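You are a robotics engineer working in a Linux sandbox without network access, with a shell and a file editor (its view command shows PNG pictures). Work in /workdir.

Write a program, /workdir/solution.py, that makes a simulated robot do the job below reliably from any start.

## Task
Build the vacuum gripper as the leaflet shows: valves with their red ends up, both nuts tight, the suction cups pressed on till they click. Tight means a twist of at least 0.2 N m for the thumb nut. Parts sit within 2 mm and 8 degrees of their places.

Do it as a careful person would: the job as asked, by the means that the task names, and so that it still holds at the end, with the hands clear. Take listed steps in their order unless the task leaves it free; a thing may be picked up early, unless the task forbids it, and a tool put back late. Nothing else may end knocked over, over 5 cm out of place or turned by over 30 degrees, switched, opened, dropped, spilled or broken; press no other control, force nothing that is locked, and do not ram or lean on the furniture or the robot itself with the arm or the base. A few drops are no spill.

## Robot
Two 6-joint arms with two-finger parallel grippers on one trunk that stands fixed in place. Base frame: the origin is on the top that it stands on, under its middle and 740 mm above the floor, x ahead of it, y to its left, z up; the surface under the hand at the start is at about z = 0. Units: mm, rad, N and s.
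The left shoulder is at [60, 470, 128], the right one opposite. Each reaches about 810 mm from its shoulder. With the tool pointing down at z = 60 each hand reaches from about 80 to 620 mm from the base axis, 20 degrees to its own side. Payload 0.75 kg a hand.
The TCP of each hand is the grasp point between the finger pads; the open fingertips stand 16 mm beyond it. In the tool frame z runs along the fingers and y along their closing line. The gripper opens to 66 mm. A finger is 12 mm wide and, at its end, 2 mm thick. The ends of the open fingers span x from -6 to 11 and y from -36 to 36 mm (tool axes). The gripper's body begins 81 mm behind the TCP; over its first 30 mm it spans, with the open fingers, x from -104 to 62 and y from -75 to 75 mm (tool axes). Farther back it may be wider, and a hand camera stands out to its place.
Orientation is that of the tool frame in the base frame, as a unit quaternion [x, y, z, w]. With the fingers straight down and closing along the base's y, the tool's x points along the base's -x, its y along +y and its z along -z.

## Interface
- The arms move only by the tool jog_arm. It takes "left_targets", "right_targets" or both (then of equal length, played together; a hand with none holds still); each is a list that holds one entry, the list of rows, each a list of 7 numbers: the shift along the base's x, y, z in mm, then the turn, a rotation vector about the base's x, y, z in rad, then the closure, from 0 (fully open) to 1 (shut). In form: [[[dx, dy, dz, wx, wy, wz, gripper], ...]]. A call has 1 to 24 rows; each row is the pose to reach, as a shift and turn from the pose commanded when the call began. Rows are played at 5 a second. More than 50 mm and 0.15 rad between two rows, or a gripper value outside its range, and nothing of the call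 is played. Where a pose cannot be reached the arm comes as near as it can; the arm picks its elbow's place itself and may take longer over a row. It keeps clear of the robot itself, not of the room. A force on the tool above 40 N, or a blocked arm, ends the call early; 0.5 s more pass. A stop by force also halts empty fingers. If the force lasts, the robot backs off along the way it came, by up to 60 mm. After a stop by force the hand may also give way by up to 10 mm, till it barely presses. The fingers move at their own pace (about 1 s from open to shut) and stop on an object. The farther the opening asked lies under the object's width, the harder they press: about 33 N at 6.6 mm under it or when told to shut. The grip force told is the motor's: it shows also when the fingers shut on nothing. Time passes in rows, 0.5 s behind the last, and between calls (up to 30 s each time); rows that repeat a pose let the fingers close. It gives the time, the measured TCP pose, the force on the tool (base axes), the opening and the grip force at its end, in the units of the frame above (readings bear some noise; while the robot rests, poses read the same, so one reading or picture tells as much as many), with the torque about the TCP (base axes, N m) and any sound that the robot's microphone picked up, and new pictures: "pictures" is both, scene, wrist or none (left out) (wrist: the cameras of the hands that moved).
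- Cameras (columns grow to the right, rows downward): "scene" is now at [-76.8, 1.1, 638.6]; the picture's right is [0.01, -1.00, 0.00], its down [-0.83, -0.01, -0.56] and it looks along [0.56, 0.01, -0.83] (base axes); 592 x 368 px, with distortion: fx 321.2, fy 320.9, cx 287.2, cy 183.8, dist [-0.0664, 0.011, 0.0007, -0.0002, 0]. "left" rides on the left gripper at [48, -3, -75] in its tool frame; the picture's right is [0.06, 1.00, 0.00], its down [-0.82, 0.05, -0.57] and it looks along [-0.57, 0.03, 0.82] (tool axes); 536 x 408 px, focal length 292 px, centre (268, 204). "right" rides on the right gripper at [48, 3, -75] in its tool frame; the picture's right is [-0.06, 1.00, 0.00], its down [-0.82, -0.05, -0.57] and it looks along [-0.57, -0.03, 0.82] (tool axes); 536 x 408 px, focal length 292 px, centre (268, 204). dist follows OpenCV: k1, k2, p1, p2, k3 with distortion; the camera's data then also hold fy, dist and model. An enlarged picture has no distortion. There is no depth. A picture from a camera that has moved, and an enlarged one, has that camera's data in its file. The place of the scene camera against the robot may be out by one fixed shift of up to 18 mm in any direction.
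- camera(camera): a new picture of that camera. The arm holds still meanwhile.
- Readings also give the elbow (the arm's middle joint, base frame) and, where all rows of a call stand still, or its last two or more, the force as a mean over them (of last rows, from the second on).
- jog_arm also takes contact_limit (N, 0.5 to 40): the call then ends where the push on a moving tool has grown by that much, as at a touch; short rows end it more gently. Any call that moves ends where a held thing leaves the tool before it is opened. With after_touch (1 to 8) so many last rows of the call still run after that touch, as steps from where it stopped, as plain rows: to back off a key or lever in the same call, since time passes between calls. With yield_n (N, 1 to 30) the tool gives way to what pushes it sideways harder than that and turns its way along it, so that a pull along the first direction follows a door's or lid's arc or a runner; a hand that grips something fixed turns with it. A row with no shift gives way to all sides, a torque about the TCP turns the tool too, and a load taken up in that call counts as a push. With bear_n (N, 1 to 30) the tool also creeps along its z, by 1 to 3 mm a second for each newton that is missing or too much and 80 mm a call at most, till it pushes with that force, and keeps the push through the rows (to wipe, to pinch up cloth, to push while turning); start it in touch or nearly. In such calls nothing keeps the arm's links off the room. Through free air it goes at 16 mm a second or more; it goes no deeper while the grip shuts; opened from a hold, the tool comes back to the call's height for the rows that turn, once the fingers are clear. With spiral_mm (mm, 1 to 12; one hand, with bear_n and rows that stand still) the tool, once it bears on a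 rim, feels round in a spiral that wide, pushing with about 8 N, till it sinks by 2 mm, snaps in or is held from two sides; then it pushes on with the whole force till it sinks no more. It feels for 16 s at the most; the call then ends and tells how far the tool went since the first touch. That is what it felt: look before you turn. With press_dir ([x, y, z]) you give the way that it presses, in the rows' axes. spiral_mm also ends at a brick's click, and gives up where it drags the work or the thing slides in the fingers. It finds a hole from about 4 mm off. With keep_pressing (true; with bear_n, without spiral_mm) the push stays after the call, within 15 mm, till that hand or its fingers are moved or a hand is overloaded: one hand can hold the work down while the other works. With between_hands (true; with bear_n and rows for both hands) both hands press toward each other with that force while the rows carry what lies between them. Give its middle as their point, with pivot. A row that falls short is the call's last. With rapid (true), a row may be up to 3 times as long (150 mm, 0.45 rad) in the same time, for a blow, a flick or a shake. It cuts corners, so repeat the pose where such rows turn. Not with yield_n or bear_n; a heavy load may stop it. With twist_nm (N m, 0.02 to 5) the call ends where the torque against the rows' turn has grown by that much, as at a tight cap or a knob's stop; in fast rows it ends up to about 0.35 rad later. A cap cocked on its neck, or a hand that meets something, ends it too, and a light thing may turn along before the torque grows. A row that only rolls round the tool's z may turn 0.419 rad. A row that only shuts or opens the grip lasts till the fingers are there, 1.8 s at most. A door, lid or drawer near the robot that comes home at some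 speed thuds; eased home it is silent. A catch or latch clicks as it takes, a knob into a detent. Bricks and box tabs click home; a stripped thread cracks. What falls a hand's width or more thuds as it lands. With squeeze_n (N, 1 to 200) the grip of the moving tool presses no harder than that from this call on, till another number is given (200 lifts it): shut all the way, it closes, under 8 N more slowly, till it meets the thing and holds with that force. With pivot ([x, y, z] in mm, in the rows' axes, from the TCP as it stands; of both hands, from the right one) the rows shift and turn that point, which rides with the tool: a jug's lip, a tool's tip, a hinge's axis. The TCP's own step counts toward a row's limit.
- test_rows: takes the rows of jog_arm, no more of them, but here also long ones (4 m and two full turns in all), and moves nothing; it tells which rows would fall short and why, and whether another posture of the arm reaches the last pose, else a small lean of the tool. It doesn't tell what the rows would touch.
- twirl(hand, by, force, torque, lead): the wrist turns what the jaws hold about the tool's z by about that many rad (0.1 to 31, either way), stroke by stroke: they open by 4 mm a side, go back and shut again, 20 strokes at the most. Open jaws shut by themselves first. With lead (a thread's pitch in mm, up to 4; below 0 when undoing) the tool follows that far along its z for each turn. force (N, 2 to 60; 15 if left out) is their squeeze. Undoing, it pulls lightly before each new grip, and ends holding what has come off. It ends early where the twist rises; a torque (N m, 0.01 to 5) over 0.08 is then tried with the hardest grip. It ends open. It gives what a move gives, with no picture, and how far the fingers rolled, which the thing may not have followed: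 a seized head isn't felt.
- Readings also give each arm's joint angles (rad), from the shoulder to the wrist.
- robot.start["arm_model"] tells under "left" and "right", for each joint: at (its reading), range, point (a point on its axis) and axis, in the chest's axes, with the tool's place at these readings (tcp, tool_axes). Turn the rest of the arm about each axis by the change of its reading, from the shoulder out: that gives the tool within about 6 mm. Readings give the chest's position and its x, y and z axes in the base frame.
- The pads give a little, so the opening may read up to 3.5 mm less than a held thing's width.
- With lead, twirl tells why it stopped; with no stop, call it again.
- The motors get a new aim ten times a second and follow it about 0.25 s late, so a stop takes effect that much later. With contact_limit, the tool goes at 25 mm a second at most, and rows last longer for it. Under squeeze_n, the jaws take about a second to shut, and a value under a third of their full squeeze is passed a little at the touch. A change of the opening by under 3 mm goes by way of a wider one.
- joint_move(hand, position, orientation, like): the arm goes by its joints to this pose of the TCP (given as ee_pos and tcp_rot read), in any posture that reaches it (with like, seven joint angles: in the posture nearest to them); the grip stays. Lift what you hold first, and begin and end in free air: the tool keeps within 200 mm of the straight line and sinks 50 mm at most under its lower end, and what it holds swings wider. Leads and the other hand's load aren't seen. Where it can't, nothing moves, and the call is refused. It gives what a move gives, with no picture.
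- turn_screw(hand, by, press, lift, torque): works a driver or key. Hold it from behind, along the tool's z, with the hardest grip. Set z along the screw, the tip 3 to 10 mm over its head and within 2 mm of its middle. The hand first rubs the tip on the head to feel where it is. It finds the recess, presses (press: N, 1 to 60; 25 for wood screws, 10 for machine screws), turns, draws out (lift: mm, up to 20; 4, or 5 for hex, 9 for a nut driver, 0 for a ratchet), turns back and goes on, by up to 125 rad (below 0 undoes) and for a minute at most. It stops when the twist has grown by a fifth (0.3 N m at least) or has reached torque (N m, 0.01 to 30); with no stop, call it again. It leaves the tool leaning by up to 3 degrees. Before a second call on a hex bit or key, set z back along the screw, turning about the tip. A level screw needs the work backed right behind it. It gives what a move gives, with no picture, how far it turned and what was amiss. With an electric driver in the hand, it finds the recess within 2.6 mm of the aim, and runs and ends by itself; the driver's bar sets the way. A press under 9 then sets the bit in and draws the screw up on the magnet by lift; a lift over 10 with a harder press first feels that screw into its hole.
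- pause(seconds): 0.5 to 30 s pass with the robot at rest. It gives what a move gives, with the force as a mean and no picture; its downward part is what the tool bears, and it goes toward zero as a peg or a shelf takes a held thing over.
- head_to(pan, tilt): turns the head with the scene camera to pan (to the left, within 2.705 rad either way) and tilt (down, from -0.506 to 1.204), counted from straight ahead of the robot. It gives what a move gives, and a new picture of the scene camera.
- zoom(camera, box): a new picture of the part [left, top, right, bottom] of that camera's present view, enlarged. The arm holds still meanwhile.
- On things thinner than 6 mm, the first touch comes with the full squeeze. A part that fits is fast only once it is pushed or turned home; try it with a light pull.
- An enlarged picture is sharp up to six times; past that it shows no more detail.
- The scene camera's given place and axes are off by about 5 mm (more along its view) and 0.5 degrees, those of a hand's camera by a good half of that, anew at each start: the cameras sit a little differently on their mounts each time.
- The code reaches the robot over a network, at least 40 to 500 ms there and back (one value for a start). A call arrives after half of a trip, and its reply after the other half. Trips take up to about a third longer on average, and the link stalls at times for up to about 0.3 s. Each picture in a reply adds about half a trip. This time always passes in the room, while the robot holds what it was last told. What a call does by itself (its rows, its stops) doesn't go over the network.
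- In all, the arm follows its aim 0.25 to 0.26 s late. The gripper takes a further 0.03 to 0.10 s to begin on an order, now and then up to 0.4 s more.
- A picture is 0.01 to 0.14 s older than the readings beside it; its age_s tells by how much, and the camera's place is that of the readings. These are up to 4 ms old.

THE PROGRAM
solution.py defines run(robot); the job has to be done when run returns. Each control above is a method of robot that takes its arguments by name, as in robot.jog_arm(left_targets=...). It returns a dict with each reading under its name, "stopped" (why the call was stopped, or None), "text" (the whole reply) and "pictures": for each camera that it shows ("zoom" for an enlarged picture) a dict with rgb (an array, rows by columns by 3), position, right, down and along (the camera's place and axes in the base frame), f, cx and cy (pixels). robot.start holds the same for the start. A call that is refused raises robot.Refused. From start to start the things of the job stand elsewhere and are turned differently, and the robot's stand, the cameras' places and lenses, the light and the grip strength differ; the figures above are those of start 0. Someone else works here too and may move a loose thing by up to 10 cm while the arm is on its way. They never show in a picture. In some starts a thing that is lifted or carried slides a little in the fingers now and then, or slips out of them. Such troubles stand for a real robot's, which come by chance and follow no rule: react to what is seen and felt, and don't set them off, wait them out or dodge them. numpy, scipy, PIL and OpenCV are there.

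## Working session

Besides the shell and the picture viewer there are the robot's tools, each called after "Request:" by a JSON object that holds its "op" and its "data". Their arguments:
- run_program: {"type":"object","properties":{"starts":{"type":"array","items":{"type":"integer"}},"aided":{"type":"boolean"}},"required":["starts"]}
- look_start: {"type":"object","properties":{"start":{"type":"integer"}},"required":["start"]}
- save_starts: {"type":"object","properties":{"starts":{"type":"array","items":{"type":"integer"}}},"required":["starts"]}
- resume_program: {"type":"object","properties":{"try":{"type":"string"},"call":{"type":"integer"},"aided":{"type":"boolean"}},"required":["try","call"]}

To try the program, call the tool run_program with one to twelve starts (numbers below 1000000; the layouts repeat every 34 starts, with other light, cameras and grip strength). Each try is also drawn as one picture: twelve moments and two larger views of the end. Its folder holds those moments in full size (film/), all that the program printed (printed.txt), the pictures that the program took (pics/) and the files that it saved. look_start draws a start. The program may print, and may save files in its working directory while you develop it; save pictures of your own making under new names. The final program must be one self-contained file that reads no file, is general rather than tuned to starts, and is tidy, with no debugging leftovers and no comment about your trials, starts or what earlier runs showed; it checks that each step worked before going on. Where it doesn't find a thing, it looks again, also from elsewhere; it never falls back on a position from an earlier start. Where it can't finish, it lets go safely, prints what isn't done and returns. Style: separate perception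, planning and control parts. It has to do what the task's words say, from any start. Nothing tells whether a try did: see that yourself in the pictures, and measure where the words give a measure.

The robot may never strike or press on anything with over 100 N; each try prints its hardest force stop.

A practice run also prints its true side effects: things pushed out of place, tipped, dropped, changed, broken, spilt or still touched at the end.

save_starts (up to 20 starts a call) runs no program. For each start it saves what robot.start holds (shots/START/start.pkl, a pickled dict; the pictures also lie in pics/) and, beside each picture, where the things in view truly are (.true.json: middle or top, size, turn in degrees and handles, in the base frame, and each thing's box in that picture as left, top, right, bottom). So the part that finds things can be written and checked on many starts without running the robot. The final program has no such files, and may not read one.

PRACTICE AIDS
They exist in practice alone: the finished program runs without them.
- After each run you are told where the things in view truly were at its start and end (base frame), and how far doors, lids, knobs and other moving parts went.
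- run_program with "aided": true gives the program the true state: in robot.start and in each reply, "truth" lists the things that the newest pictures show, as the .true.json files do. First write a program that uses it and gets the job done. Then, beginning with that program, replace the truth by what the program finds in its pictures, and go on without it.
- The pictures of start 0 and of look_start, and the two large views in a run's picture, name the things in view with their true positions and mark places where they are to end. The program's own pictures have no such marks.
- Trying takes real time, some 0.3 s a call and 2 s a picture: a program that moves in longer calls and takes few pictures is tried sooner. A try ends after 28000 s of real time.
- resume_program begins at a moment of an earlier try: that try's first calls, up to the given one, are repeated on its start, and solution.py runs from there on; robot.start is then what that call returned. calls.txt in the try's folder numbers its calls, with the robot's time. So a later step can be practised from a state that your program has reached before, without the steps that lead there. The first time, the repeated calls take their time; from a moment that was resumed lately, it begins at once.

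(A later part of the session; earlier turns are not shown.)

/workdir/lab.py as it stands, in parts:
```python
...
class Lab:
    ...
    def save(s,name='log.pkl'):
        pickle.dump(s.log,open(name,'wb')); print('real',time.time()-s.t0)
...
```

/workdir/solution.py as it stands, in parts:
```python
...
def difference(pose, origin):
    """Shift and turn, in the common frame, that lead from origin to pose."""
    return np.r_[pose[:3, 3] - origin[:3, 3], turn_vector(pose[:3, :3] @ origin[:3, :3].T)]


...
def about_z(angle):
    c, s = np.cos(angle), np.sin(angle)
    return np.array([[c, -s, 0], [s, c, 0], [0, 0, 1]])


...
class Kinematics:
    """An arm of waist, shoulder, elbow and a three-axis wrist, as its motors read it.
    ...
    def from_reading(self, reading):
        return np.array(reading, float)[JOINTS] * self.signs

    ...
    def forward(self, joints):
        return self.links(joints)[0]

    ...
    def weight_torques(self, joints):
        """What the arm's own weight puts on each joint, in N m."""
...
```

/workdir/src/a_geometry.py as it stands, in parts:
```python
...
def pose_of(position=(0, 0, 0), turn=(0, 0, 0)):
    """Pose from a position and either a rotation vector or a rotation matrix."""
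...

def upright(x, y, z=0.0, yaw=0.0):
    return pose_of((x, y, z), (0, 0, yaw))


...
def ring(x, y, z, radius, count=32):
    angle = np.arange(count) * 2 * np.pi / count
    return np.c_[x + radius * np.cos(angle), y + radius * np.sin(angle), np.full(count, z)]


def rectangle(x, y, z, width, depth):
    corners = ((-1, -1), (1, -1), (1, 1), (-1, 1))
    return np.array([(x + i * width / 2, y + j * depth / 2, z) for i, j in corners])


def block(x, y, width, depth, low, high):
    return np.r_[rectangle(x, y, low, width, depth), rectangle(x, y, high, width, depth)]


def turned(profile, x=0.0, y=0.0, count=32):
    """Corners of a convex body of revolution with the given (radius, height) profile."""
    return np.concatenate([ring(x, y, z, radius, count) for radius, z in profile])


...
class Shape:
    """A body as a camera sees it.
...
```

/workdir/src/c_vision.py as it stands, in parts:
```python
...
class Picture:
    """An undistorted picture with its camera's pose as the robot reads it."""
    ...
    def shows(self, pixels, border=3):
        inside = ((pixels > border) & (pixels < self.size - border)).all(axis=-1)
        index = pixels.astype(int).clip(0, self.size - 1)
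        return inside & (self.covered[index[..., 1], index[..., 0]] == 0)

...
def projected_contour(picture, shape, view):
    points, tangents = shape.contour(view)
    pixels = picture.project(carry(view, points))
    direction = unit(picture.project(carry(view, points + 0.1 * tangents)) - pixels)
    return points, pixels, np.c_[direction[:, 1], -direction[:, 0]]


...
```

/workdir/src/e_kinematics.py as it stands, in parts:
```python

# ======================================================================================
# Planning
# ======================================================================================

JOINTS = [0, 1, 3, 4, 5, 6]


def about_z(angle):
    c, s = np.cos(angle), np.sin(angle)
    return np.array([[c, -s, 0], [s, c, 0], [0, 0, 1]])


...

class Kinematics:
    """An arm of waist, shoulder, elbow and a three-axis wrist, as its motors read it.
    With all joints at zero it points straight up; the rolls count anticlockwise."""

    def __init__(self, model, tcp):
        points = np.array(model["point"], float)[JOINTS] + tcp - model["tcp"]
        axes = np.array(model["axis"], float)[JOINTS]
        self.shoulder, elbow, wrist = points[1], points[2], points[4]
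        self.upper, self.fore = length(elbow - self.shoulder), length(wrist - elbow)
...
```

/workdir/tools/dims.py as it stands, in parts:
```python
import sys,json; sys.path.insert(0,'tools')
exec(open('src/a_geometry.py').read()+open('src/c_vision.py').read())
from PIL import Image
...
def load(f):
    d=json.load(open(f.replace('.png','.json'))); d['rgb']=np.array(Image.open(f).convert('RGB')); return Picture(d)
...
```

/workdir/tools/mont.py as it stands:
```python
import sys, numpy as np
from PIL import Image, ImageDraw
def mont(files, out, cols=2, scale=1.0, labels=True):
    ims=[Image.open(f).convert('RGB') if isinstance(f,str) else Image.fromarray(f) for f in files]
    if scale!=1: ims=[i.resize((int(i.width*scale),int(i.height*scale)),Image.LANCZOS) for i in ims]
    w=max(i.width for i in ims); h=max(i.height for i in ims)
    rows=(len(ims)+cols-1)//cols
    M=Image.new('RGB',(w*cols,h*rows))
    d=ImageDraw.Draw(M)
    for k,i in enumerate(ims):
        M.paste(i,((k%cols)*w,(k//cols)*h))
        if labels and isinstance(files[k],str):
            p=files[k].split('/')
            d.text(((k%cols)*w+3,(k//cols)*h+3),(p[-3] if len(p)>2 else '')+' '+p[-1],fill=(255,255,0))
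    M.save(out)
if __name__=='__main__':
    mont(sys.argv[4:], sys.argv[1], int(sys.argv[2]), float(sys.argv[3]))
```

```bash
cd /workdir; cat > /tmp/k.py <<'E'
import pickle
exec(open('solution.py').read())
np.set_printoptions(precision=1,suppress=True,linewidth=200,floatmode='fixed')
for s in (1,6):
  d=pickle.load(open(f'runs/007_start{s}/rec.pkl','rb'))
  h='left'; K=Kinematics(d['model'][h],np.array(d['start'][h+'_ee_pos']))
  for i,(Q,r) in enumerate(d['moves'][:(12 if s==6 else 22)]):
    q=K.from_reading(r[h+'_joint angles']); print(s,i,(Q[h]-d['moves'][1][0][h])*1e3,'lag',(Q[h]-q)*1e3,r[h+'_ft_force'])
for s in (1,2,6,7,9,12):
  d=pickle.load(open(f'runs/007_start{s}/rec.pkl','rb'))
  for h in('left','right'):
    K=Kinematics(d['model'][h],np.array(d['start'][h+'_ee_pos']))
    L=np.array([Q[h]-K.from_reading(r[h+'_joint angles']) for Q,r in d['moves']])*1e3
    for k in range(4):
        b=1+21*k; up=(L[b+7]+L[b+10])/2; dn=(L[b+2]+L[b+3])/2
        if s in(1,6) or k in(0,2): print(s,h[0],k,'play',(up-dn)/2,'mid',(up+dn)/2,'g',K.weight_torques(d['moves'][b][0][h])[1:5])
E
python /tmp/k.py
```

```text
1 0 [ 350.0  -62.1 -454.3    0.0  516.4    0.0] lag [ -8.0 -15.7  25.6  16.0 -12.3  -5.0] [2.8, -0.4, 1.7]
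1 1 [0.0 0.0 0.0 0.0 0.0 0.0] lag [-14.0  15.4  13.9  14.0 -25.7 -12.0] [0.4, 0.1, 1.6]
1 2 [16.0 40.0 40.0 20.0 20.0 20.0] lag [-10.0  17.4  13.9  20.0 -14.7 -15.0] [0.8, -0.6, 0.9]
1 3 [0.0 0.0 0.0 0.0 0.0 0.0] lag [-11.0   1.4  -5.1  10.0 -20.7 -16.0] [0.5, 0.0, -1.2]
1 4 [-16.0 -40.0 -40.0 -20.0 -20.0 -20.0] lag [-14.0   1.4  -7.1  15.0 -15.7 -20.0] [0.1, -0.3, -1.0]
1 5 [-12.0 -30.0 -30.0 -15.0 -15.0 -15.0] lag [-10.0  11.4   4.9  18.0 -14.7 -13.0] [-1.4, 0.3, -0.4]
1 6 [ -8.0 -20.0 -20.0 -10.0 -10.0 -10.0] lag [-12.0  16.4  10.9  21.0 -14.7 -12.0] [-1.1, 0.1, 1.2]
1 7 [ -4.0 -10.0 -10.0  -5.0  -5.0  -5.0] lag [-11.0  15.4  12.9  21.0 -12.7 -17.0] [0.2, -0.5, 0.7]
1 8 [0.0 0.0 0.0 0.0 0.0 0.0] lag [-11.0  15.4  13.9  23.0 -14.7 -14.0] [-0.1, -0.5, 1.4]
1 9 [1.2 3.0 3.0 1.5 1.5 1.5] lag [-10.8  16.4  11.9  18.5 -13.2 -17.5] [0.2, 0.3, 1.1]
1 10 [2.4 6.0 6.0 3.0 3.0 3.0] lag [ -9.6  14.4  12.9  15.0 -17.7 -16.0] [0.3, 0.3, 1.3]
1 11 [3.6 9.0 9.0 4.5 4.5 4.5] lag [ -8.4  17.4   8.9  16.5 -16.2 -14.5] [0.4, -0.2, 1.5]
1 12 [ 16.0 -40.0  40.0 -20.0  20.0 -20.0] lag [ -7.0   1.4  15.9  10.0 -19.7 -18.0] [1.5, -1.2, -0.2]
1 13 [0.0 0.0 0.0 0.0 0.0 0.0] lag [-18.0  15.4  -2.1  23.0 -23.7 -17.0] [-1.0, 2.0, -0.4]
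1 14 [-16.0  40.0 -40.0  20.0 -20.0  20.0] lag [-11.0  13.4  -2.1  18.0 -22.7  -8.0] [-2.3, 1.5, -1.0]
1 15 [-12.0  30.0 -30.0  15.0 -15.0  15.0] lag [ -7.0   1.4  11.9  13.0 -17.7 -16.0] [1.9, -1.5, -0.2]
1 16 [ -8.0  20.0 -20.0  10.0 -10.0  10.0] lag [-12.0   0.4  10.9  17.0 -16.7 -21.0] [4.4, -1.6, 0.6]
1 17 [ -4.0  10.0 -10.0   5.0  -5.0   5.0] lag [ -9.0   0.4  12.9  12.0 -12.7 -25.0] [2.9, -1.9, -0.5]
1 18 [0.0 0.0 0.0 0.0 0.0 0.0] lag [ -5.0   1.4  11.9   7.0 -11.7 -16.0] [3.1, -1.8, 0.5]
1 19 [ 1.2 -3.0  3.0 -1.5  1.5 -1.5] lag [ -9.8  -1.6  12.9  10.5 -19.2 -17.5] [2.5, -0.8, 0.6]
1 20 [ 2.4 -6.0  6.0 -3.0  3.0 -3.0] lag [ -8.6  -2.6  15.9  11.0 -17.7 -13.0] [2.6, -1.6, -0.1]
1 21 [ 3.6 -9.0  9.0 -4.5  4.5 -4.5] lag [ -7.4   1.4  13.9   9.5 -17.2 -14.5] [2.3, -2.2, 0.3]
6 0 [ 350.0  -62.3 -454.1    0.0  516.5    0.0] lag [-10.0  -8.8  22.1  16.0 -20.7  -9.0] [3.6, -1.2, 3.0]
6 1 [0.0 0.0 0.0 0.0 0.0 0.0] lag [-19.0  27.5   3.2  16.0 -22.2 -17.0] [-0.3, 0.7, 1.7]
6 2 [16.0 40.0 40.0 20.0 20.0 20.0] lag [ -9.0  29.5   5.2  18.0 -20.2 -13.0] [0.4, -0.4, 1.6]
6 3 [0.0 0.0 0.0 0.0 0.0 0.0] lag [ -9.0  13.5 -13.8  12.0 -24.2 -14.0] [0.3, 0.1, -3.1]
6 4 [-16.0 -40.0 -40.0 -20.0 -20.0 -20.0] lag [-11.0  -0.5  -1.8  15.0 -25.2 -17.0] [0.3, -0.2, -1.8]
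6 5 [-12.0 -30.0 -30.0 -15.0 -15.0 -15.0] lag [ -7.0  11.5  10.2  18.0 -20.2 -12.0] [0.7, -0.5, -0.6]
6 6 [ -8.0 -20.0 -20.0 -10.0 -10.0 -10.0] lag [ -6.0  18.5  13.2  21.0 -18.2  -8.0] [0.0, -0.8, 0.7]
6 7 [ -4.0 -10.0 -10.0  -5.0  -5.0  -5.0] lag [ -4.0  19.5  14.2  19.0 -20.2 -14.0] [0.3, -0.8, 1.9]
6 8 [0.0 0.0 0.0 0.0 0.0 0.0] lag [-11.0  24.5  10.2  19.0 -19.2 -16.0] [0.6, -0.6, 0.9]
6 9 [1.2 3.0 3.0 1.5 1.5 1.5] lag [ -9.8  21.5  12.2  18.5 -22.7 -15.5] [0.9, -0.2, 1.0]
6 10 [2.4 6.0 6.0 3.0 3.0 3.0] lag [ -8.6  16.5  13.2  19.0 -25.2 -14.0] [-0.4, -0.2, 0.7]
6 11 [3.6 9.0 9.0 4.5 4.5 4.5] lag [ -8.4  19.5  11.2  20.5 -24.7 -14.5] [1.5, -1.7, 0.2]
1 l 0 play [1.4 7.5 8.7 3.6 1.4 1.9] mid [-11.1   8.9   2.7  16.1 -16.8 -16.1] g [ 2.9  3.5 -0.0  0.1]
1 l 1 play [ 1.7 11.8  7.0  1.1  2.4  1.9] mid [-6.3 -4.1 -0.7 12.6 -9.5 -9.1] g [6.3 3.6 0.0 0.1]
1 l 2 play [ 1.9 19.5 -3.2  0.6  5.1  5.6] mid [ -4.6 -16.3   4.1  16.1 -10.3  -3.4] g [8.9 3.7 0.0 0.1]
1 l 3 play [ 1.2 18.8 -2.0  1.6  6.4  5.6] mid [ -4.9 -16.1  -4.9  18.6  -4.3 -12.9] g [ 9.0  4.1 -0.0  0.4]
1 r 0 play [2.2 9.5 5.2 3.4 4.4 2.9] mid [  8.7   5.3   4.0 -14.6 -16.1  12.9] g [2.9 3.5 0.0 0.1]
1 r 1 play [ 0.2 12.5  5.2  2.9  3.6 -1.9] mid [  8.2  -5.4  -2.1 -15.6  -7.5  11.6] g [ 6.3  3.6 -0.0  0.1]
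1 r 2 play [ 1.4 14.8  3.0  2.1  1.6  3.6] mid [  4.4 -12.0  -5.7 -12.4  -2.8   1.1] g [8.9 3.7 0.0 0.1]
1 r 3 play [ 1.2 18.3 -2.3  2.1  7.1  2.1] mid [  3.7 -13.5  -7.6 -13.9  -2.7   8.6] g [ 9.0  4.1 -0.0  0.4]
2 l 0 play [-0.1  9.0  8.0  3.4  0.9  0.4] mid [-12.6  12.4   4.2  20.4 -25.1 -19.6] g [ 2.9  3.5 -0.0  0.1]
2 l 2 play [ 2.4 17.0  4.0  1.1  5.9  3.6] mid [ -8.6 -10.0  -1.2  19.6 -12.4  -8.4] g [8.9 3.7 0.0 0.1]
2 r 0 play [ 1.9 11.2  7.5  1.6  0.1  1.6] mid [  6.9   5.1  -3.3 -10.9  -6.3  12.6] g [2.9 3.5 0.0 0.1]
2 r 2 play [ 2.4 12.5 11.5  1.9 -1.6  1.9] mid [  0.4 -10.2 -13.8  -9.1   1.4  -1.1] g [8.9 3.7 0.0 0.1]
6 l 0 play [0.2 7.7 9.2 3.1 1.4 0.1] mid [ -9.9  14.3   1.5  16.6 -23.3 -15.4] g [ 2.9  3.5 -0.0  0.1]
6 l 1 play [ 3.9 14.5  6.0  1.1  3.9  2.6] mid [ -8.6  -2.2   0.1  16.6 -11.9 -12.9] g [6.3 3.6 0.0 0.1]
6 l 2 play [ 4.2 19.3 -6.5 -0.1  8.4  4.9] mid [ -6.4 -11.7  -3.1  14.4  -8.5  -6.1] g [ 8.9  3.7 -0.0  0.1]
6 l 3 play [ 3.7 16.5  0.0 -0.1  4.1  5.6] mid [ -6.4  -6.9 -13.5  20.4  -5.5 -16.4] g [ 9.0  4.1 -0.0  0.4]
6 r 0 play [4.2 9.2 7.7 1.4 3.6 3.4] mid [  8.1   9.5  -2.6 -11.1 -11.1  11.4] g [2.9 3.5 0.0 0.1]
6 r 1 play [-0.3 14.0  4.2  4.6  4.1 -1.9] mid [ 5.7 -9.5  2.5 -8.9 -7.0  7.6] g [ 6.3  3.6 -0.0  0.1]
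6 r 2 play [ 1.2 14.8  1.8  4.1  2.6  2.9] mid [  4.2 -18.2   4.9  -9.4  -6.0  -0.1] g [ 8.9  3.7 -0.0  0.1]
6 r 3 play [  0.7  19.8 -11.7   2.6  12.4   1.1] mid [  3.2 -19.0   2.3 -11.9  -8.8   7.1] g [ 9.0  4.1 -0.0  0.4]
7 l 0 play [ 7.7 10.5  5.3  1.1  3.6  7.4] mid [-15.8   9.2   4.8  15.6 -20.0 -20.6] g [2.9 3.5 0.0 0.1]
7 l 2 play [ -0.6  25.7 -23.0   2.6  17.1   1.4] mid [ -4.1 -26.9  15.2  16.1 -14.4  -4.1] g [ 8.9  3.7 -0.0  0.1]
7 r 0 play [ 2.2  4.5 11.5  1.6  3.1  1.9] mid [ 17.1  12.9  -2.4 -18.9 -18.8  21.4] g [2.9 3.5 0.0 0.1]
7 r 2 play [ 3.2 19.5  0.3  1.1  2.6  3.9] mid [  4.2 -11.5  -9.7 -15.4  -4.9   4.4] g [8.9 3.7 0.0 0.1]
9 l 0 play [-0.6  7.5  8.7  2.1  3.6 -1.1] mid [-13.6   7.9   8.7  17.6 -23.6 -20.6] g [ 2.9  3.5 -0.0  0.1]
9 l 2 play [ 2.2 14.0  8.5  0.9  2.6  2.4] mid [ -5.8 -12.3   0.8  15.9  -7.3  -7.6] g [8.9 3.7 0.0 0.1]
9 r 0 play [4.7 5.0 5.2 4.1 6.1 4.9] mid [ 10.7  10.2   3.8 -13.9 -22.6  14.9] g [2.9 3.5 0.0 0.1]
9 r 2 play [ 0.7  7.5 11.5  3.6 -0.9  0.4] mid [  5.7 -19.7   2.1 -12.9  -7.1   1.4] g [8.9 3.7 0.0 0.1]
12 l 0 play [0.4 4.5 9.2 3.1 2.6 1.1] mid [ -7.6   9.6   0.1   9.6 -14.7 -13.4] g [ 2.9  3.5 -0.0  0.1]
12 l 2 play [ 1.2 18.3 -3.0  0.4  4.6  0.1] mid [ -2.8  -7.3 -15.6  10.4   2.4  -1.4] g [ 8.9  3.7 -0.0  0.1]
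12 r 0 play [1.9 8.7 8.2 3.6 2.9 0.1] mid [ 14.4   6.5   4.5 -16.9 -19.6  18.6] g [ 2.9  3.5 -0.0  0.1]
12 r 2 play [ 2.4 15.3  8.0  3.1  1.4  2.6] mid [  4.9 -15.6   5.0 -16.4 -11.2  -0.4] g [8.9 3.7 0.0 0.1]
```

```bash
cd /workdir; cat > /tmp/k.py <<'E'
import pickle
exec(open('solution.py').read())
np.set_printoptions(precision=1,suppress=True,linewidth=200,floatmode='fixed')
A=[];B=[]
for s in (1,2,6,7,9,12):
  d=pickle.load(open(f'runs/007_start{s}/rec.pkl','rb'))
  for h in('left','right'):
    K=Kinematics(d['model'][h],np.array(d['start'][h+'_ee_pos']))
    L=[];M=[]
    for Q,r in d['moves']:
        q=K.from_reading(r[h+'_joint angles']); e=difference(K.forward(q),K.forward(Q[h])); e[:3]=r[h+'_ee_pos']-K.forward(Q[h])[:3,3]; Z=about_z(q[0]); L.append(np.r_[e[:3]@Z,e[3:]@Z*1e3]); M.append((q-Q[h])*1e3)
    L=np.array(L); M=np.array(M)
    for k in range(4):
        b=1+21*k
        if s==2 and h=='left' and k in(1,2): print(np.c_[L[b:b+21],M[b:b+21]])
        for o in(7,17): A.append((k,L[b+o:b+o+4]-L[b+o:b+o+4].mean(0),M[b+o:b+o+4]-M[b+o:b+o+4].mean(0)))
for k in range(4):
    X=np.concatenate([a[1] for a in A if a[0]==k]); Y=np.concatenate([a[2] for a in A if a[0]==k]); print(k,X.std(0)*1.15,Y.std(0)*1.15)
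print(np.corrcoef(Y.T))
E
python /tmp/k.py
```

```text
[[ -5.0   0.8   2.9 -18.5  10.4   1.6  11.0 -11.6   7.3 -19.0  14.7  14.0]
 [  1.2  -0.2   7.1 -23.1  -9.4   4.5  10.0  -9.6 -11.7 -23.0  11.7  13.0]
 [ -5.9   1.2  -7.2 -15.6  40.4  -1.0   9.0  13.4   5.3 -16.0  21.7  14.0]
 [ -7.4   0.3  -8.5 -18.4  42.0  -2.8   9.0   7.4  16.3 -20.0  18.7  15.0]
 [ -3.3  -1.9  -0.5 -20.9  12.2  -0.9   5.0  -2.6   6.3 -22.0   8.7  10.0]
 [ -1.3  -1.5   6.7 -20.2  -4.7   2.1   6.0 -12.6  -3.7 -21.0  11.7   8.0]
 [ -3.0  -0.9   5.9 -23.9  -4.8  -2.5   9.0 -16.6   5.3 -25.0   6.7  17.0]
 [ -2.6  -0.6   5.9 -20.3 -10.7  -3.9   7.0 -19.6   7.3 -21.0   1.7  16.0]
 [ -3.2  -0.8   6.0 -19.9 -10.1  -2.6   7.8 -21.6   9.3 -20.5   2.2  15.5]
 [ -3.1  -1.4   4.9 -21.5  -5.6  -1.8   6.6 -17.6   6.3 -22.0   5.7  14.0]
 [ -2.8  -0.8   6.1 -23.0  -5.1  -2.0   8.4 -16.6   3.3 -23.5   8.2  16.5]
 [ -0.4  -0.9  -2.1 -12.9  12.1  -5.0   3.0   9.4  -6.7 -13.0   9.7  11.0]
 [ -7.1  -0.1   2.8 -20.4  17.4   7.0   9.0 -14.6  10.3 -21.0  21.7   7.0]
 [ -8.0   1.5   3.9 -22.0  18.7   5.9  13.0 -17.6  12.3 -23.0  23.7  13.0]
 [ -3.3   0.4   2.3 -19.1   7.6  -6.0   9.0  -6.6   2.3 -20.0  11.7  20.0]
 [ -0.9   0.3   0.0 -14.4  10.5  -6.2   6.0   3.4  -3.7 -15.0  10.7  16.0]
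 [ -1.3   0.5  -2.5 -20.3  17.4  -3.8   9.0  10.4  -5.7 -21.0  12.7  18.0]
 [ -1.0   1.1  -2.4 -18.5  14.3  -7.3  11.0   8.4  -2.7 -19.0   8.7  23.0]
 [ -0.6   1.4  -3.0 -21.0  15.7  -6.3  12.8  11.4  -4.7 -21.5   9.2  24.5]
 [ -0.1   1.3  -2.9 -19.6  16.2  -9.4  11.6  12.4  -5.7 -20.0   9.7  26.0]
 [  0.2   1.6  -3.2 -21.1  15.6  -7.8  14.4  13.4  -8.7 -21.5  11.2  27.5]]
[[ -4.7   1.5  -0.6 -27.9  14.5   4.7  12.0 -14.0  28.7 -28.0  -0.2   5.0]
 [ -1.3   2.2   5.3 -24.0  -7.4   1.7  12.0 -16.0  11.7 -23.0  -3.2  10.0]
 [ -5.2   2.1 -16.5 -17.0  52.4  -4.4  11.0  26.0   7.7 -17.0  18.8  14.0]
 [ -3.1   2.0 -16.0 -18.7  48.2  -2.6  11.0  28.0   2.7 -20.0  17.8  10.0]
 [ -0.3   0.3  -7.0 -21.3  17.3  -2.4   7.0  16.0  -6.3 -22.0   7.8   6.0]
 [ -1.4  -0.9  -2.9 -20.5  13.4  -1.8   6.0   6.0  -0.3 -21.0   7.8   5.0]
 [ -0.9   0.0   4.9 -20.8  -1.6   2.3   8.0  -4.0 -10.3 -21.0  12.8   3.0]
 [ -0.1  -0.2   6.0 -22.9  -4.5   2.6   7.0  -5.0  -9.3 -23.0   9.8   2.0]
 [ -1.8   0.3   2.4 -18.4   7.0   4.6   7.8  -1.0  -4.3 -18.5  12.3   1.5]
 [ -1.4  -0.5   2.9 -19.9   0.5   4.9   6.6  -6.0   1.7 -20.0   4.8  -0.0]
 [ -1.1  -0.0   3.8 -18.6  -2.1  -3.5   5.4  -9.0   3.7 -18.5   3.3   7.5]
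 [ -0.1   0.5 -10.3 -13.2  26.2  -6.5   5.0  26.0 -13.3 -13.0  13.8  10.0]
 [ -6.3  -0.1   0.5 -23.8  23.5   6.8   9.0 -12.0  23.7 -24.0  11.8  -0.0]
 [ -5.7   0.5   1.3 -22.8  16.5   6.1   9.0 -16.0  23.7 -23.0   8.8   1.0]
 [ -2.8  -0.5  -1.0 -16.8  13.5  -4.5   5.0  -4.0  11.7 -17.0   5.8   8.0]
 [ -1.2  -0.1  -5.0 -18.8   9.5  -8.6   6.0   4.0   6.7 -19.0  -1.2  13.0]
 [ -2.4  -1.1 -12.9 -16.9  27.4  -2.3   4.0  14.0  17.7 -17.0  -4.2   5.0]
 [ -2.4   1.0 -12.7 -18.9  33.4  -1.6   7.0  21.0   4.7 -19.0   7.8   7.0]
 [ -1.9   0.5 -13.1 -17.5  31.9  -4.2   5.8  24.0  -0.3 -17.5   8.3   8.5]
 [ -2.0   0.1 -12.0 -16.1  32.3  -6.7   4.6  20.0   5.7 -16.0   6.8  10.0]
 [ -2.1  -0.5 -12.9 -16.5  30.8  -5.4   3.4  18.0  12.7 -16.5   0.3   7.5]]
0 [0.4 0.3 0.5 1.6 3.0 1.9] [1.6 2.1 1.7 1.7 2.2 1.7]
1 [0.6 0.4 0.6 1.6 3.4 1.4] [1.2 2.0 2.5 1.7 2.7 1.5]
2 [0.6 0.4 1.3 1.7 3.8 1.7] [1.2 3.0 5.2 1.7 3.7 1.5]
3 [0.5 0.5 1.1 2.0 3.5 1.6] [1.1 2.3 3.4 2.2 3.3 1.9]
[[ 1.0  0.1 -0.1 -0.6  0.0  0.4]
 [ 0.1  1.0 -0.7 -0.1  0.7  0.1]
 [-0.1 -0.7  1.0  0.2 -0.6 -0.1]
 [-0.6 -0.1  0.2  1.0  0.0 -0.4]
 [ 0.0  0.7 -0.6  0.0  1.0  0.1]
 [ 0.4  0.1 -0.1 -0.4  0.1  1.0]]
```

```bash
cd /workdir
python tools/mont.py v/a.png 3 1 $(for s in 1 2 6 7 9 12; do ls runs/007_start$s/pics/*_zoom.png | tail -1; done); python tools/mont.py v/b.png 2 1 $(ls runs/007_start7/pics/*_zoom.png | head -4)
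```

```text
(no output)
```

View /workdir/v/a.png

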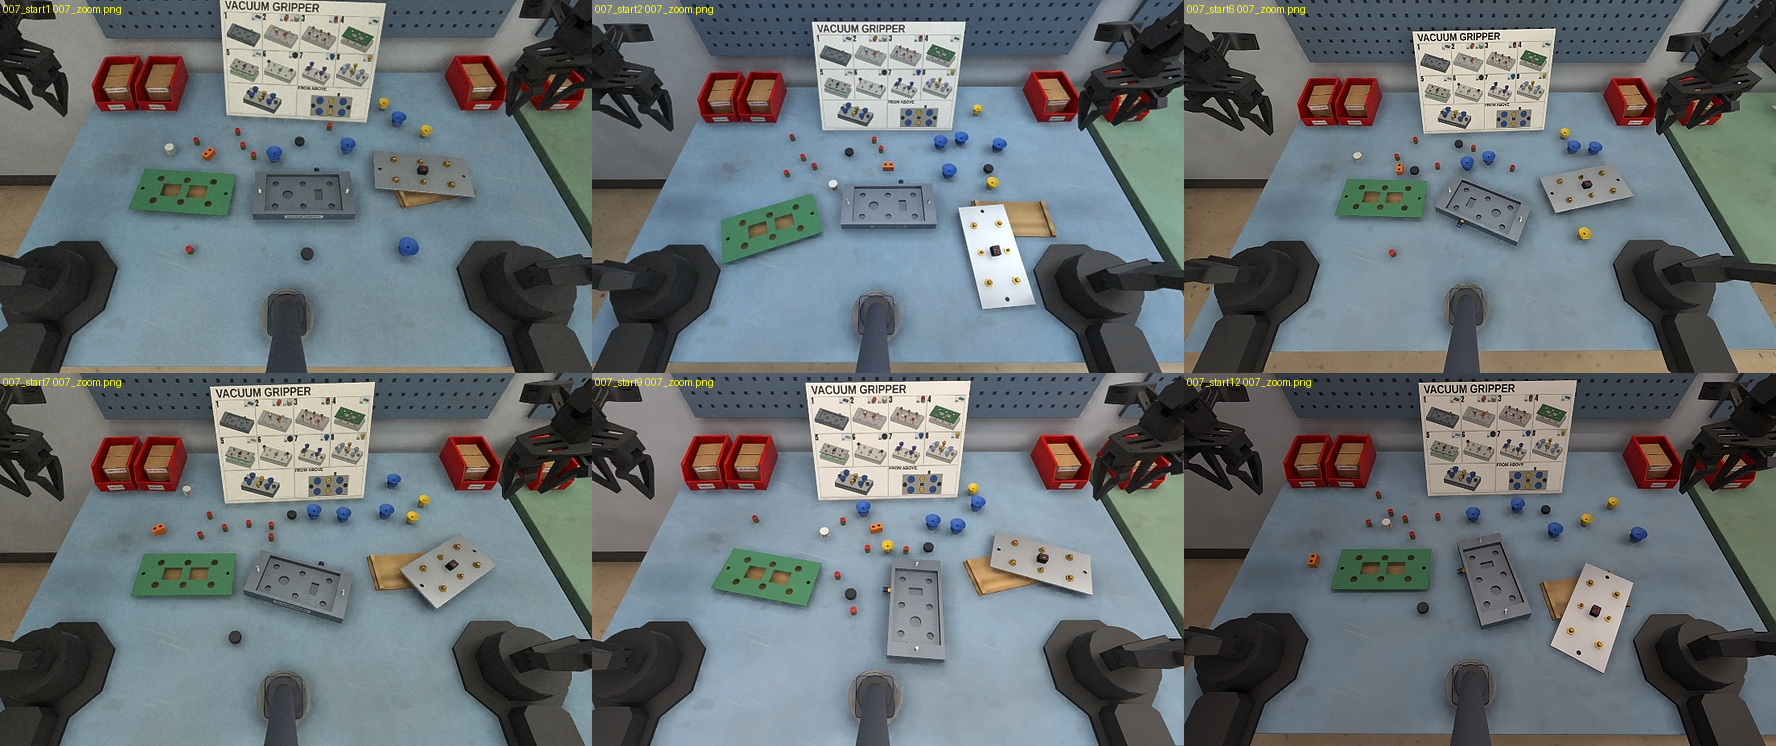

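View /workdir/v/b.png

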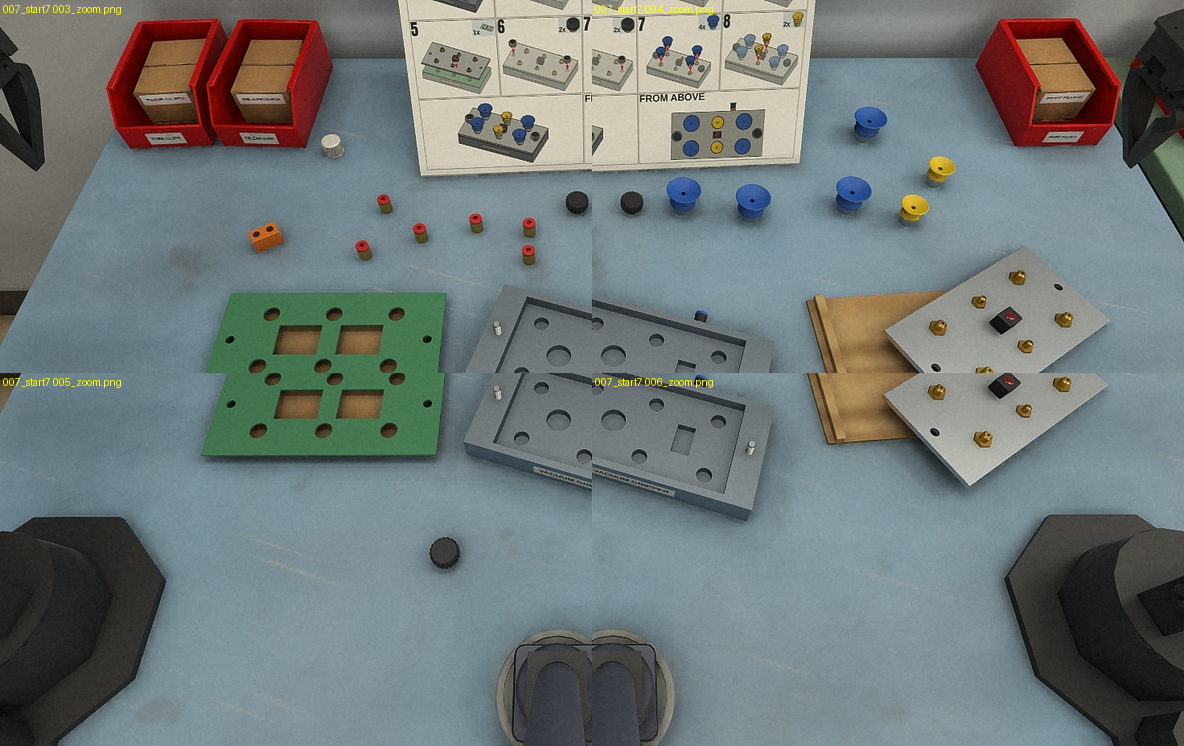

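```bash
cd /workdir; cat > /tmp/k.py <<'E'
import pickle,json
exec(open('tools/dims.py').read())
np.set_printoptions(precision=2,suppress=True,linewidth=200,floatmode='fixed')
d=pickle.load(open(f'runs/007_start7/rec.pkl','rb'))
for p in d['pics'][:3]+d['pics'][5:]: print({k:v for k,v in p.items() if k!='rgb'})
import glob
for f in sorted(glob.glob('runs/006_start0/pics/*t.png'))[:14]:
    im=np.array(Image.open(f).convert('RGB')); print(f[-13:],np.median(im[:100].reshape(-1,3),0),end='; ')
print()
for s in range(20):
    o=[]
    for c in('scene','left','right'):
        im=np.array(Image.open(f'shots/{s}/pics/000_{c}.png').convert('RGB')).reshape(-1,3).astype(float)
        m=(im[:,2]>im[:,0]*1.2)&(im[:,2]>70); t=np.median(im[m],0); o.append('%s %s'%(t.astype(int),np.log(t[[0,2]]/t[1])))
    print(s,*o)
E
python /tmp/k.py
```

```text
{'position': array([-78.60,   0.10, 636.70]), 'right': array([ 0.00, -1.00,  0.00]), 'down': array([-0.84, -0.00, -0.54]), 'along': array([ 0.54,  0.00, -0.84]), 'f': 306.6, 'cx': 287.2, 'cy': 183.8, 'fy': 306.3, 'dist': array([-0.07,  0.01,  0.00, -0.00,  0.00]), 'model': 'radial', 'age_s': 0.031}
{'position': array([-78.70,   0.10, 636.70]), 'right': array([ 0.00, -1.00,  0.00]), 'down': array([-0.84, -0.00, -0.54]), 'along': array([ 0.54,  0.00, -0.84]), 'f': 662.7, 'cx': 563.8, 'cy': 307.8, 'age_s': 0.048}
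{'position': array([-78.70,   0.10, 636.70]), 'right': array([ 0.00, -1.00,  0.00]), 'down': array([-0.84, -0.00, -0.54]), 'along': array([ 0.54,  0.00, -0.84]), 'f': 661.8, 'cx': 26.5, 'cy': 307.9, 'age_s': 0.042}
{'position': array([-78.70,   0.10, 636.70]), 'right': array([ 0.00, -1.00,  0.00]), 'down': array([-0.84, -0.00, -0.54]), 'along': array([ 0.54,  0.00, -0.84]), 'f': 283.2, 'cx': 286.1, 'cy': 186.8, 'age_s': 0.018}
/000_left.png [108.00 129.00 141.00]; 000_right.png [123.00 125.00 132.00]; 014_right.png [172.00 171.00 178.00]; 021_right.png [183.00 185.00 194.00]; 028_right.png [159.00 158.00 176.00]; 035_right.png [104.00 127.00 149.00]; 042_right.png [118.00 141.00 163.00]; /050_left.png [117.00 142.00 165.00]; /057_left.png [102.00 126.00 147.00]; /064_left.png [125.00 150.00 174.00]; /071_left.png [106.00 129.00 151.00]; /078_left.png [ 96.00 116.00 136.00]; /085_left.png [109.00 131.00 152.00]; /092_left.png [ 62.00 108.00  81.00]; 
0 [118 144 168] [-0.20  0.15] [123 146 168] [-0.17  0.14] [120 137 158] [-0.13  0.14]
1 [110 134 144] [-0.20  0.07] [100 118 128] [-0.17  0.08] [105 123 132] [-0.16  0.07]
2 [118 147 169] [-0.22  0.14] [118 142 159] [-0.19  0.11] [127 151 168] [-0.17  0.11]
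3 [109 129 144] [-0.17  0.11] [105 127 144] [-0.19  0.13] [118 136 151] [-0.14  0.10]
4 [114 139 160] [-0.20  0.14] [106 127 151] [-0.18  0.17] [116 143 167] [-0.21  0.16]
5 [104 121 140] [-0.15  0.15] [ 98 114 135] [-0.15  0.17] [106 124 144] [-0.16  0.15]
6 [118 139 151] [-0.16  0.08] [109 126 150] [-0.14  0.17] [116 150 173] [-0.26  0.14]
7 [118 140 148] [-0.17  0.06] [110 143 159] [-0.26  0.11] [123 144 152] [-0.16  0.05]
8 [138 159 173] [-0.14  0.08] [125 145 157] [-0.15  0.08] [107 122 153] [-0.13  0.23]
9 [138 158 172] [-0.14  0.08] [101 115 127] [-0.13  0.10] [131 153 172] [-0.16  0.12]
10 [130 155 170] [-0.18  0.09] [129 153 170] [-0.17  0.11] [144 170 186] [-0.17  0.09]
11 [112 129 140] [-0.14  0.08] [135 157 175] [-0.15  0.11] [122 145 159] [-0.17  0.09]
12 [ 96 108 119] [-0.12  0.10] [110 125 137] [-0.13  0.09] [104 116 128] [-0.11  0.10]
13 [139 165 176] [-0.17  0.06] [114 132 143] [-0.15  0.08] [111 133 143] [-0.18  0.07]
14 [114 136 145] [-0.18  0.06] [110 135 146] [-0.20  0.08] [107 128 137] [-0.18  0.07]
15 [137 161 172] [-0.16  0.07] [117 137 148] [-0.16  0.08] [140 167 181] [-0.18  0.08]
16 [128 149 166] [-0.15  0.11] [129 146 160] [-0.12  0.09] [118 140 158] [-0.17  0.12]
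17 [132 166 198] [-0.23  0.18] [124 151 171] [-0.20  0.12] [119 139 158] [-0.16  0.13]
18 [119 146 162] [-0.20  0.10] [129 149 163] [-0.14  0.09] [116 139 154] [-0.18  0.10]
19 [131 159 178] [-0.19  0.11] [132 150 164] [-0.13  0.09] [131 150 163] [-0.14  0.08]
```

```bash
cd /workdir; python - <<'E'
s=open('src/e_kinematics.py').read()
s=s.replace('''

# ======================================================================================
# Planning
# ======================================================================================

JOINTS = [0, 1, 3, 4, 5, 6]
''','''

# ======================================================================================
# Models of the robot and of the parts
# ======================================================================================

JOINTS = [0, 1, 3, 4, 5, 6]
''')
i=s.index('def about_z'); j=s.index('class Kinematics')
rot=s[i:j]; s=s[:i]+s[j:]
open('src/b1_robot.py','w').write(s)
g=open('src/a_geometry.py').read()
g=g.replace('def upright(',rot+'def upright(')
open('src/a_geometry.py','w').write(g)
E
rm src/e_kinematics.py; mv src/c_vision.py src/c1_vision.py; sed -i 's/c_vision/c1_vision/' tools/dims.py
cat >> src/b1_robot.py <<'E'


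FINGERTIP = 16.0
FULL_OPENING = 66.0


def finger_corners(side, opening, sections):
    """Corners of a finger from (z, x from, x to, inner y, outer y) sections, in tool axes."""
    return np.array([(x, side * (opening / 2 + y), z) for z, *span in sections
                     for x in span[:2] for y in span[2:]])


def finger_ends(opening):
    sections = ((FINGERTIP, -5, 5, 0, 1.8), (-30, -22, 12, 4.8, 27.2))
    return [finger_corners(side, opening, sections) for side in (-1, 1)]


def whole_fingers(opening):
    sections = ((FINGERTIP, -5, 5, 0, 1.8), (-30, -22, 12, 0, 27.2), (-81, -42, 22, 0, 40))
    return [finger_corners(side, opening, sections) for side in (-1, 1)]


HAND_BODY = (block(0, 0, 124, 150, -111, -81), block(-95, 0, 90, 50, -180, -100),
             block(-80, 0, 48, 30, -111, -81), block(0, 0, 90, 90, -200, -111))
HAND_CAMERA = block(50, 0, 26, 26, -90, -62)
E
cat > src/b2_parts.py <<'E'


# A part's frame has its origin in the middle of its underside. The housing's x points from the
# filter's pocket to the ejector's, and its y to the air fitting.
LENGTH, WIDTH = 240.0, 120.0
RIM_LEVEL, FLOOR_LEVEL, POCKET_LEVEL, STUD_LEVEL = 30.0, 16.0, 8.0, 47.0
GASKET_THICKNESS, PLATE_THICKNESS = 3.0, 6.0
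CORNER_PORTS = [(x, y) for x in (-68, 68) for y in (-32, 32)]
MIDDLE_PORTS = [(0, -32), (0, 32)]
PORTS = CORNER_PORTS + MIDDLE_PORTS
STUDS = [(-105, 0), (105, 0)]
FILTER_POCKET, EJECTOR_POCKET = (-38, 0), (38, 0)


def housing_shape():
    loops = [rectangle(0, 0, z, LENGTH, WIDTH) for z in (0, RIM_LEVEL)]
    loops += [rectangle(0, 0, z, 182.2, 104.2) for z in (FLOOR_LEVEL, RIM_LEVEL)]
    loops += [ring(*port, FLOOR_LEVEL, 8.0) for port in PORTS]
    loops += [ring(*FILTER_POCKET, FLOOR_LEVEL, 13.05),
              rectangle(*EJECTOR_POCKET, FLOOR_LEVEL, 19.3, 33.2)]
    bulk = [block(0, 0, LENGTH, WIDTH, 0, FLOOR_LEVEL), block(38, 70, 16, 20, 6, 24)]
    bulk += [block(x, 0, 28.9, WIDTH, 0, RIM_LEVEL) for x in (-105.55, 105.55)]
    bulk += [block(0, y, LENGTH, 7.9, 0, RIM_LEVEL) for y in (-56.05, 56.05)]
    bulk += [turned([(4, RIM_LEVEL), (4, STUD_LEVEL)], *stud, 12) for stud in STUDS]
    return Shape(loops=loops, bulk=bulk, spacing=3.0)


def gasket_shape():
    top = GASKET_THICKNESS
    loops = [rectangle(0, 0, top, LENGTH, WIDTH)] + [ring(*port, top, 9.0) for port in PORTS]
    loops += [ring(*stud, top, 4.75) for stud in STUDS]
    loops += [rectangle(x, 0, top, 46, 36) for x in (-33, 33)]
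    bulk = [block(0, y, LENGTH, 42, 0, top) for y in (-39, 39)]
    bulk += [block(x, 0, width, 36, 0, top) for x, width in ((-88, 64), (0, 20), (88, 64))]
    return Shape(loops=loops, bulk=bulk, spacing=3.0)


def plate_shape():
    top = PLATE_THICKNESS
    solids = [np.r_[block(0, 0, 20.5, 16.5, top, top + 18),
                    block(0, 0, 22, 16.5, top + 0.7, top + 17.3),
                    block(0, 0, 20.5, 18, top + 0.7, top + 17.3)]]
    for ports, base, radius in ((CORNER_PORTS, 9.5, 5.1), (MIDDLE_PORTS, 8.0, 3.5)):
        hexagon = turned([(base, top), (base, top + 3)], count=6)[:, [1, 0, 2]]
        nipple = [(radius, top + 3), (radius, top + 10.4), (radius - 1.8, top + 12.2)]
        for x, y in ports:
            solids += [hexagon + (x, y, 0), turned(nipple, x, y, 12)]
    loops = [rectangle(0, 0, top, LENGTH, WIDTH)] + [ring(*stud, top, 4.8) for stud in STUDS]
    return Shape(solids, loops, [block(0, 0, LENGTH, WIDTH, 0, top)], spacing=3.0)


def cup_shape(lip, bellows, collar, height, folds):
    solids = [turned([(collar, height - 10), (lip, height - 1), (lip - 1, height)])]
    solids += [turned([(bellows - 3, z - 2.5), (bellows, z - 0.5), (bellows, z + 0.5),
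                       (bellows - 3, z + 2.5)]) for z in folds]
    return Shape(solids, bulk=[turned([(collar, 0), (collar, height - 10)], count=12)])


@dataclass(eq=False)
class Kind:
    """A kind of part, how it looks and how it is held."""
    name: str
    shape: Shape
    height: float
    colour: str
    tint: tuple = None      # weights of red, green and blue that set it off from the bench
    grain: float = 0.4      # how far its edges stray from the model, in pixels
    widths: tuple = ()      # between the fingers, closing along its x and along its y
    grip_depth: float = 0   # how far the fingertips reach below its top
    is_round: bool = False


WARM, COLD, DARK = (0.5, 0, -0.5), (-0.5, 0, 0.5), (-0.33, -0.33, -0.33)
HOUSING = Kind("housing", housing_shape(), RIM_LEVEL, "grey")
GASKET = Kind("gasket", gasket_shape(), GASKET_THICKNESS, "green", widths=(20, None), grip_depth=7)
PLATE = Kind("cup plate", plate_shape(), 24, "yellow", widths=(22, 18), grip_depth=14)
EJECTOR = Kind("ejector", Shape([block(0, 0, 18, 32, 0, 22)]), 22, "orange", WARM,
               widths=(18, 32), grip_depth=10)
FILTER = Kind("filter", Shape([turned([(11.4, 0), (12.4, 1), (12.4, 20.3), (10.7, 22)])]),
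              22, "white", (1, 0, -0.8), widths=(24.8,), grip_depth=10, is_round=True)
VALVE = Kind("valve", Shape([turned([(6, 0), (7.4, 1.4), (7.4, 21.6), (7, 22)])]),
             22, "red or olive", WARM, widths=(14.8,), grip_depth=10, is_round=True)
NUT = Kind("thumb nut", Shape([turned([(12.5, 8), (13.5, 9), (13.5, 18.5), (12, 20)])],
                              bulk=[turned([(8.5, 0), (8.5, 8)], count=12)]),
           20, "black", DARK, 1.5, widths=(27,), grip_depth=12, is_round=True)
LARGE_CUP = Kind("large cup", cup_shape(20.9, 15.9, 10, 36, (15.5, 23.5)),
                 36, "blue", COLD, widths=(41.8,), grip_depth=10, is_round=True)
SMALL_CUP = Kind("small cup", cup_shape(15.8, 12, 8, 32, (15, 21.6)),
                 32, "yellow", WARM, widths=(31.6,), grip_depth=10, is_round=True)
SMALL_PARTS = {EJECTOR: 1, FILTER: 1, VALVE: 6, NUT: 2, LARGE_CUP: 4, SMALL_CUP: 2}
E
cat > tools/dev.py <<'E'
import sys,json,pickle,glob,time; sys.path.insert(0,'tools')
exec(''.join(open(f).read() for f in sorted(glob.glob('src/*.py'))))
from PIL import Image
from mont import mont
np.set_printoptions(precision=2,suppress=True,linewidth=200)
def data(f):
    d=json.load(open(f.replace('.png','.json'))); d['rgb']=np.array(Image.open(f).convert('RGB')); return d
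def load(f): return Picture(data(f))
def overlay(p,shape,view,col=(255,255,0),im=None,r=0):
    im=p.rgb.copy() if im is None else im
    _,px,n=projected_contour(p,shape,view)
    for (u,v),ok in zip(px,p.shows(px)):
        if ok: cv2.circle(im,(int(u),int(v)),r,col,-1)
    return im
def true_pose(t):
    y=np.radians(t['yaw']); P=upright(*t['centre'][:2],t['foot_top_z'][0],y)
    return P@pose_of((0,-10,0)) if t['name']=='gripper housing' else P
E
cat > src/c2_finding.py <<'E'


def stitched(tiles):
    """One picture from enlarged pictures that share a camera."""
    f = np.mean([tile.f for tile in tiles])
    low = np.min([-tile.centre / tile.f for tile in tiles], axis=0) * f
    high = np.max([(tile.size - tile.centre) / tile.f for tile in tiles], axis=0) * f
    size = tuple(int(n) for n in high - low)
    total, weight = np.zeros((size[1], size[0], 3), np.float32), np.zeros(size[::-1], np.float32)
    for tile in tiles:
        scale = f / tile.f
        warp = np.c_[scale * np.eye(2), -low - 0.5 - scale * (tile.centre - 0.5)]
        inner = cv2.distanceTransform(np.pad(np.ones(tile.size[::-1] - 2, np.uint8), 1),
                                      cv2.DIST_C, 3) ** 2
        share = cv2.warpAffine(inner, warp, size)
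        total += cv2.warpAffine(tile.rgb, warp, size, flags=cv2.INTER_CUBIC) * share[..., None]
        weight += share
    axes = tiles[0].read_pose
    picture = Picture(dict(rgb=total / np.maximum(weight, 1e-6)[..., None], f=f, cx=-low[0],
                           cy=-low[1], position=axes[:3, 3], right=axes[:3, 0], down=axes[:3, 1],
                           along=axes[:3, 2]))
    picture.covered[weight < 1] = 1
    return picture
E
cat > /tmp/k.py <<'E'
exec(open('tools/dev.py').read())
from collections import defaultdict
S=defaultdict(list); ims=[]
for s in (1,2,6,7,9,12):
    d=pickle.load(open(f'runs/007_start{s}/rec.pkl','rb')); p=stitched([Picture(x) for x in d['pics'][1:5]])
    im=p.smooth; m=(im[...,2]>1.12*im[...,0])&(im[...,2]<1.7*im[...,0])&(im[...,1]>70); t=np.median(im[m],0)
    n=np.log(im*np.float32([115,138,156])/t+4)
    a=n[...,0]-n[...,1]; b=n[...,2]-n[...,1]; v=n.max(2)-np.log(160)
    ims.append(np.dstack([a,b,v])[::1,::1]); pickle.dump((p.rgb,a,b,v),open(f'/tmp/m{s}.pkl','wb'))
    if s==9: Image.fromarray(p.rgb).save('v/a.png')
H=np.concatenate([i.reshape(-1,3) for i in ims]); C=np.concatenate([pickle.load(open(f'/tmp/m{s}.pkl','rb'))[0].reshape(-1,3) for s in (1,2,6,7,9,12)])
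out=np.full((700,1400,3),200,np.uint8); k=np.random.permutation(len(H))
out[(350-H[k,1]*200-150).astype(int).clip(0,699),(250+H[k,0]*200).astype(int).clip(0,699)]=C[k]
out[(150-H[k,2]*200).astype(int).clip(0,699),(950+(H[k,0]-H[k,1])*150).astype(int).clip(700,1399)]=C[k]
for g in np.arange(-2,3.1,.5):
    cv2.putText(out,str(g),(int(250+g*200),690),0,.4,(0,0,0)) if g<2.2 else 0; cv2.putText(out,str(g),(0,int(200-g*200)),0,.4,(0,0,0)); cv2.putText(out,str(g),(int(950+g*150),690),0,.4,(0,0,0)) if g>-1.6 else 0;cv2.putText(out,str(g),(700,int(150-g*200)),0,.4,(0,0,0))
Image.fromarray(out).save('v/b.png')
E
python /tmp/k.py
```

```text
(no output)
```

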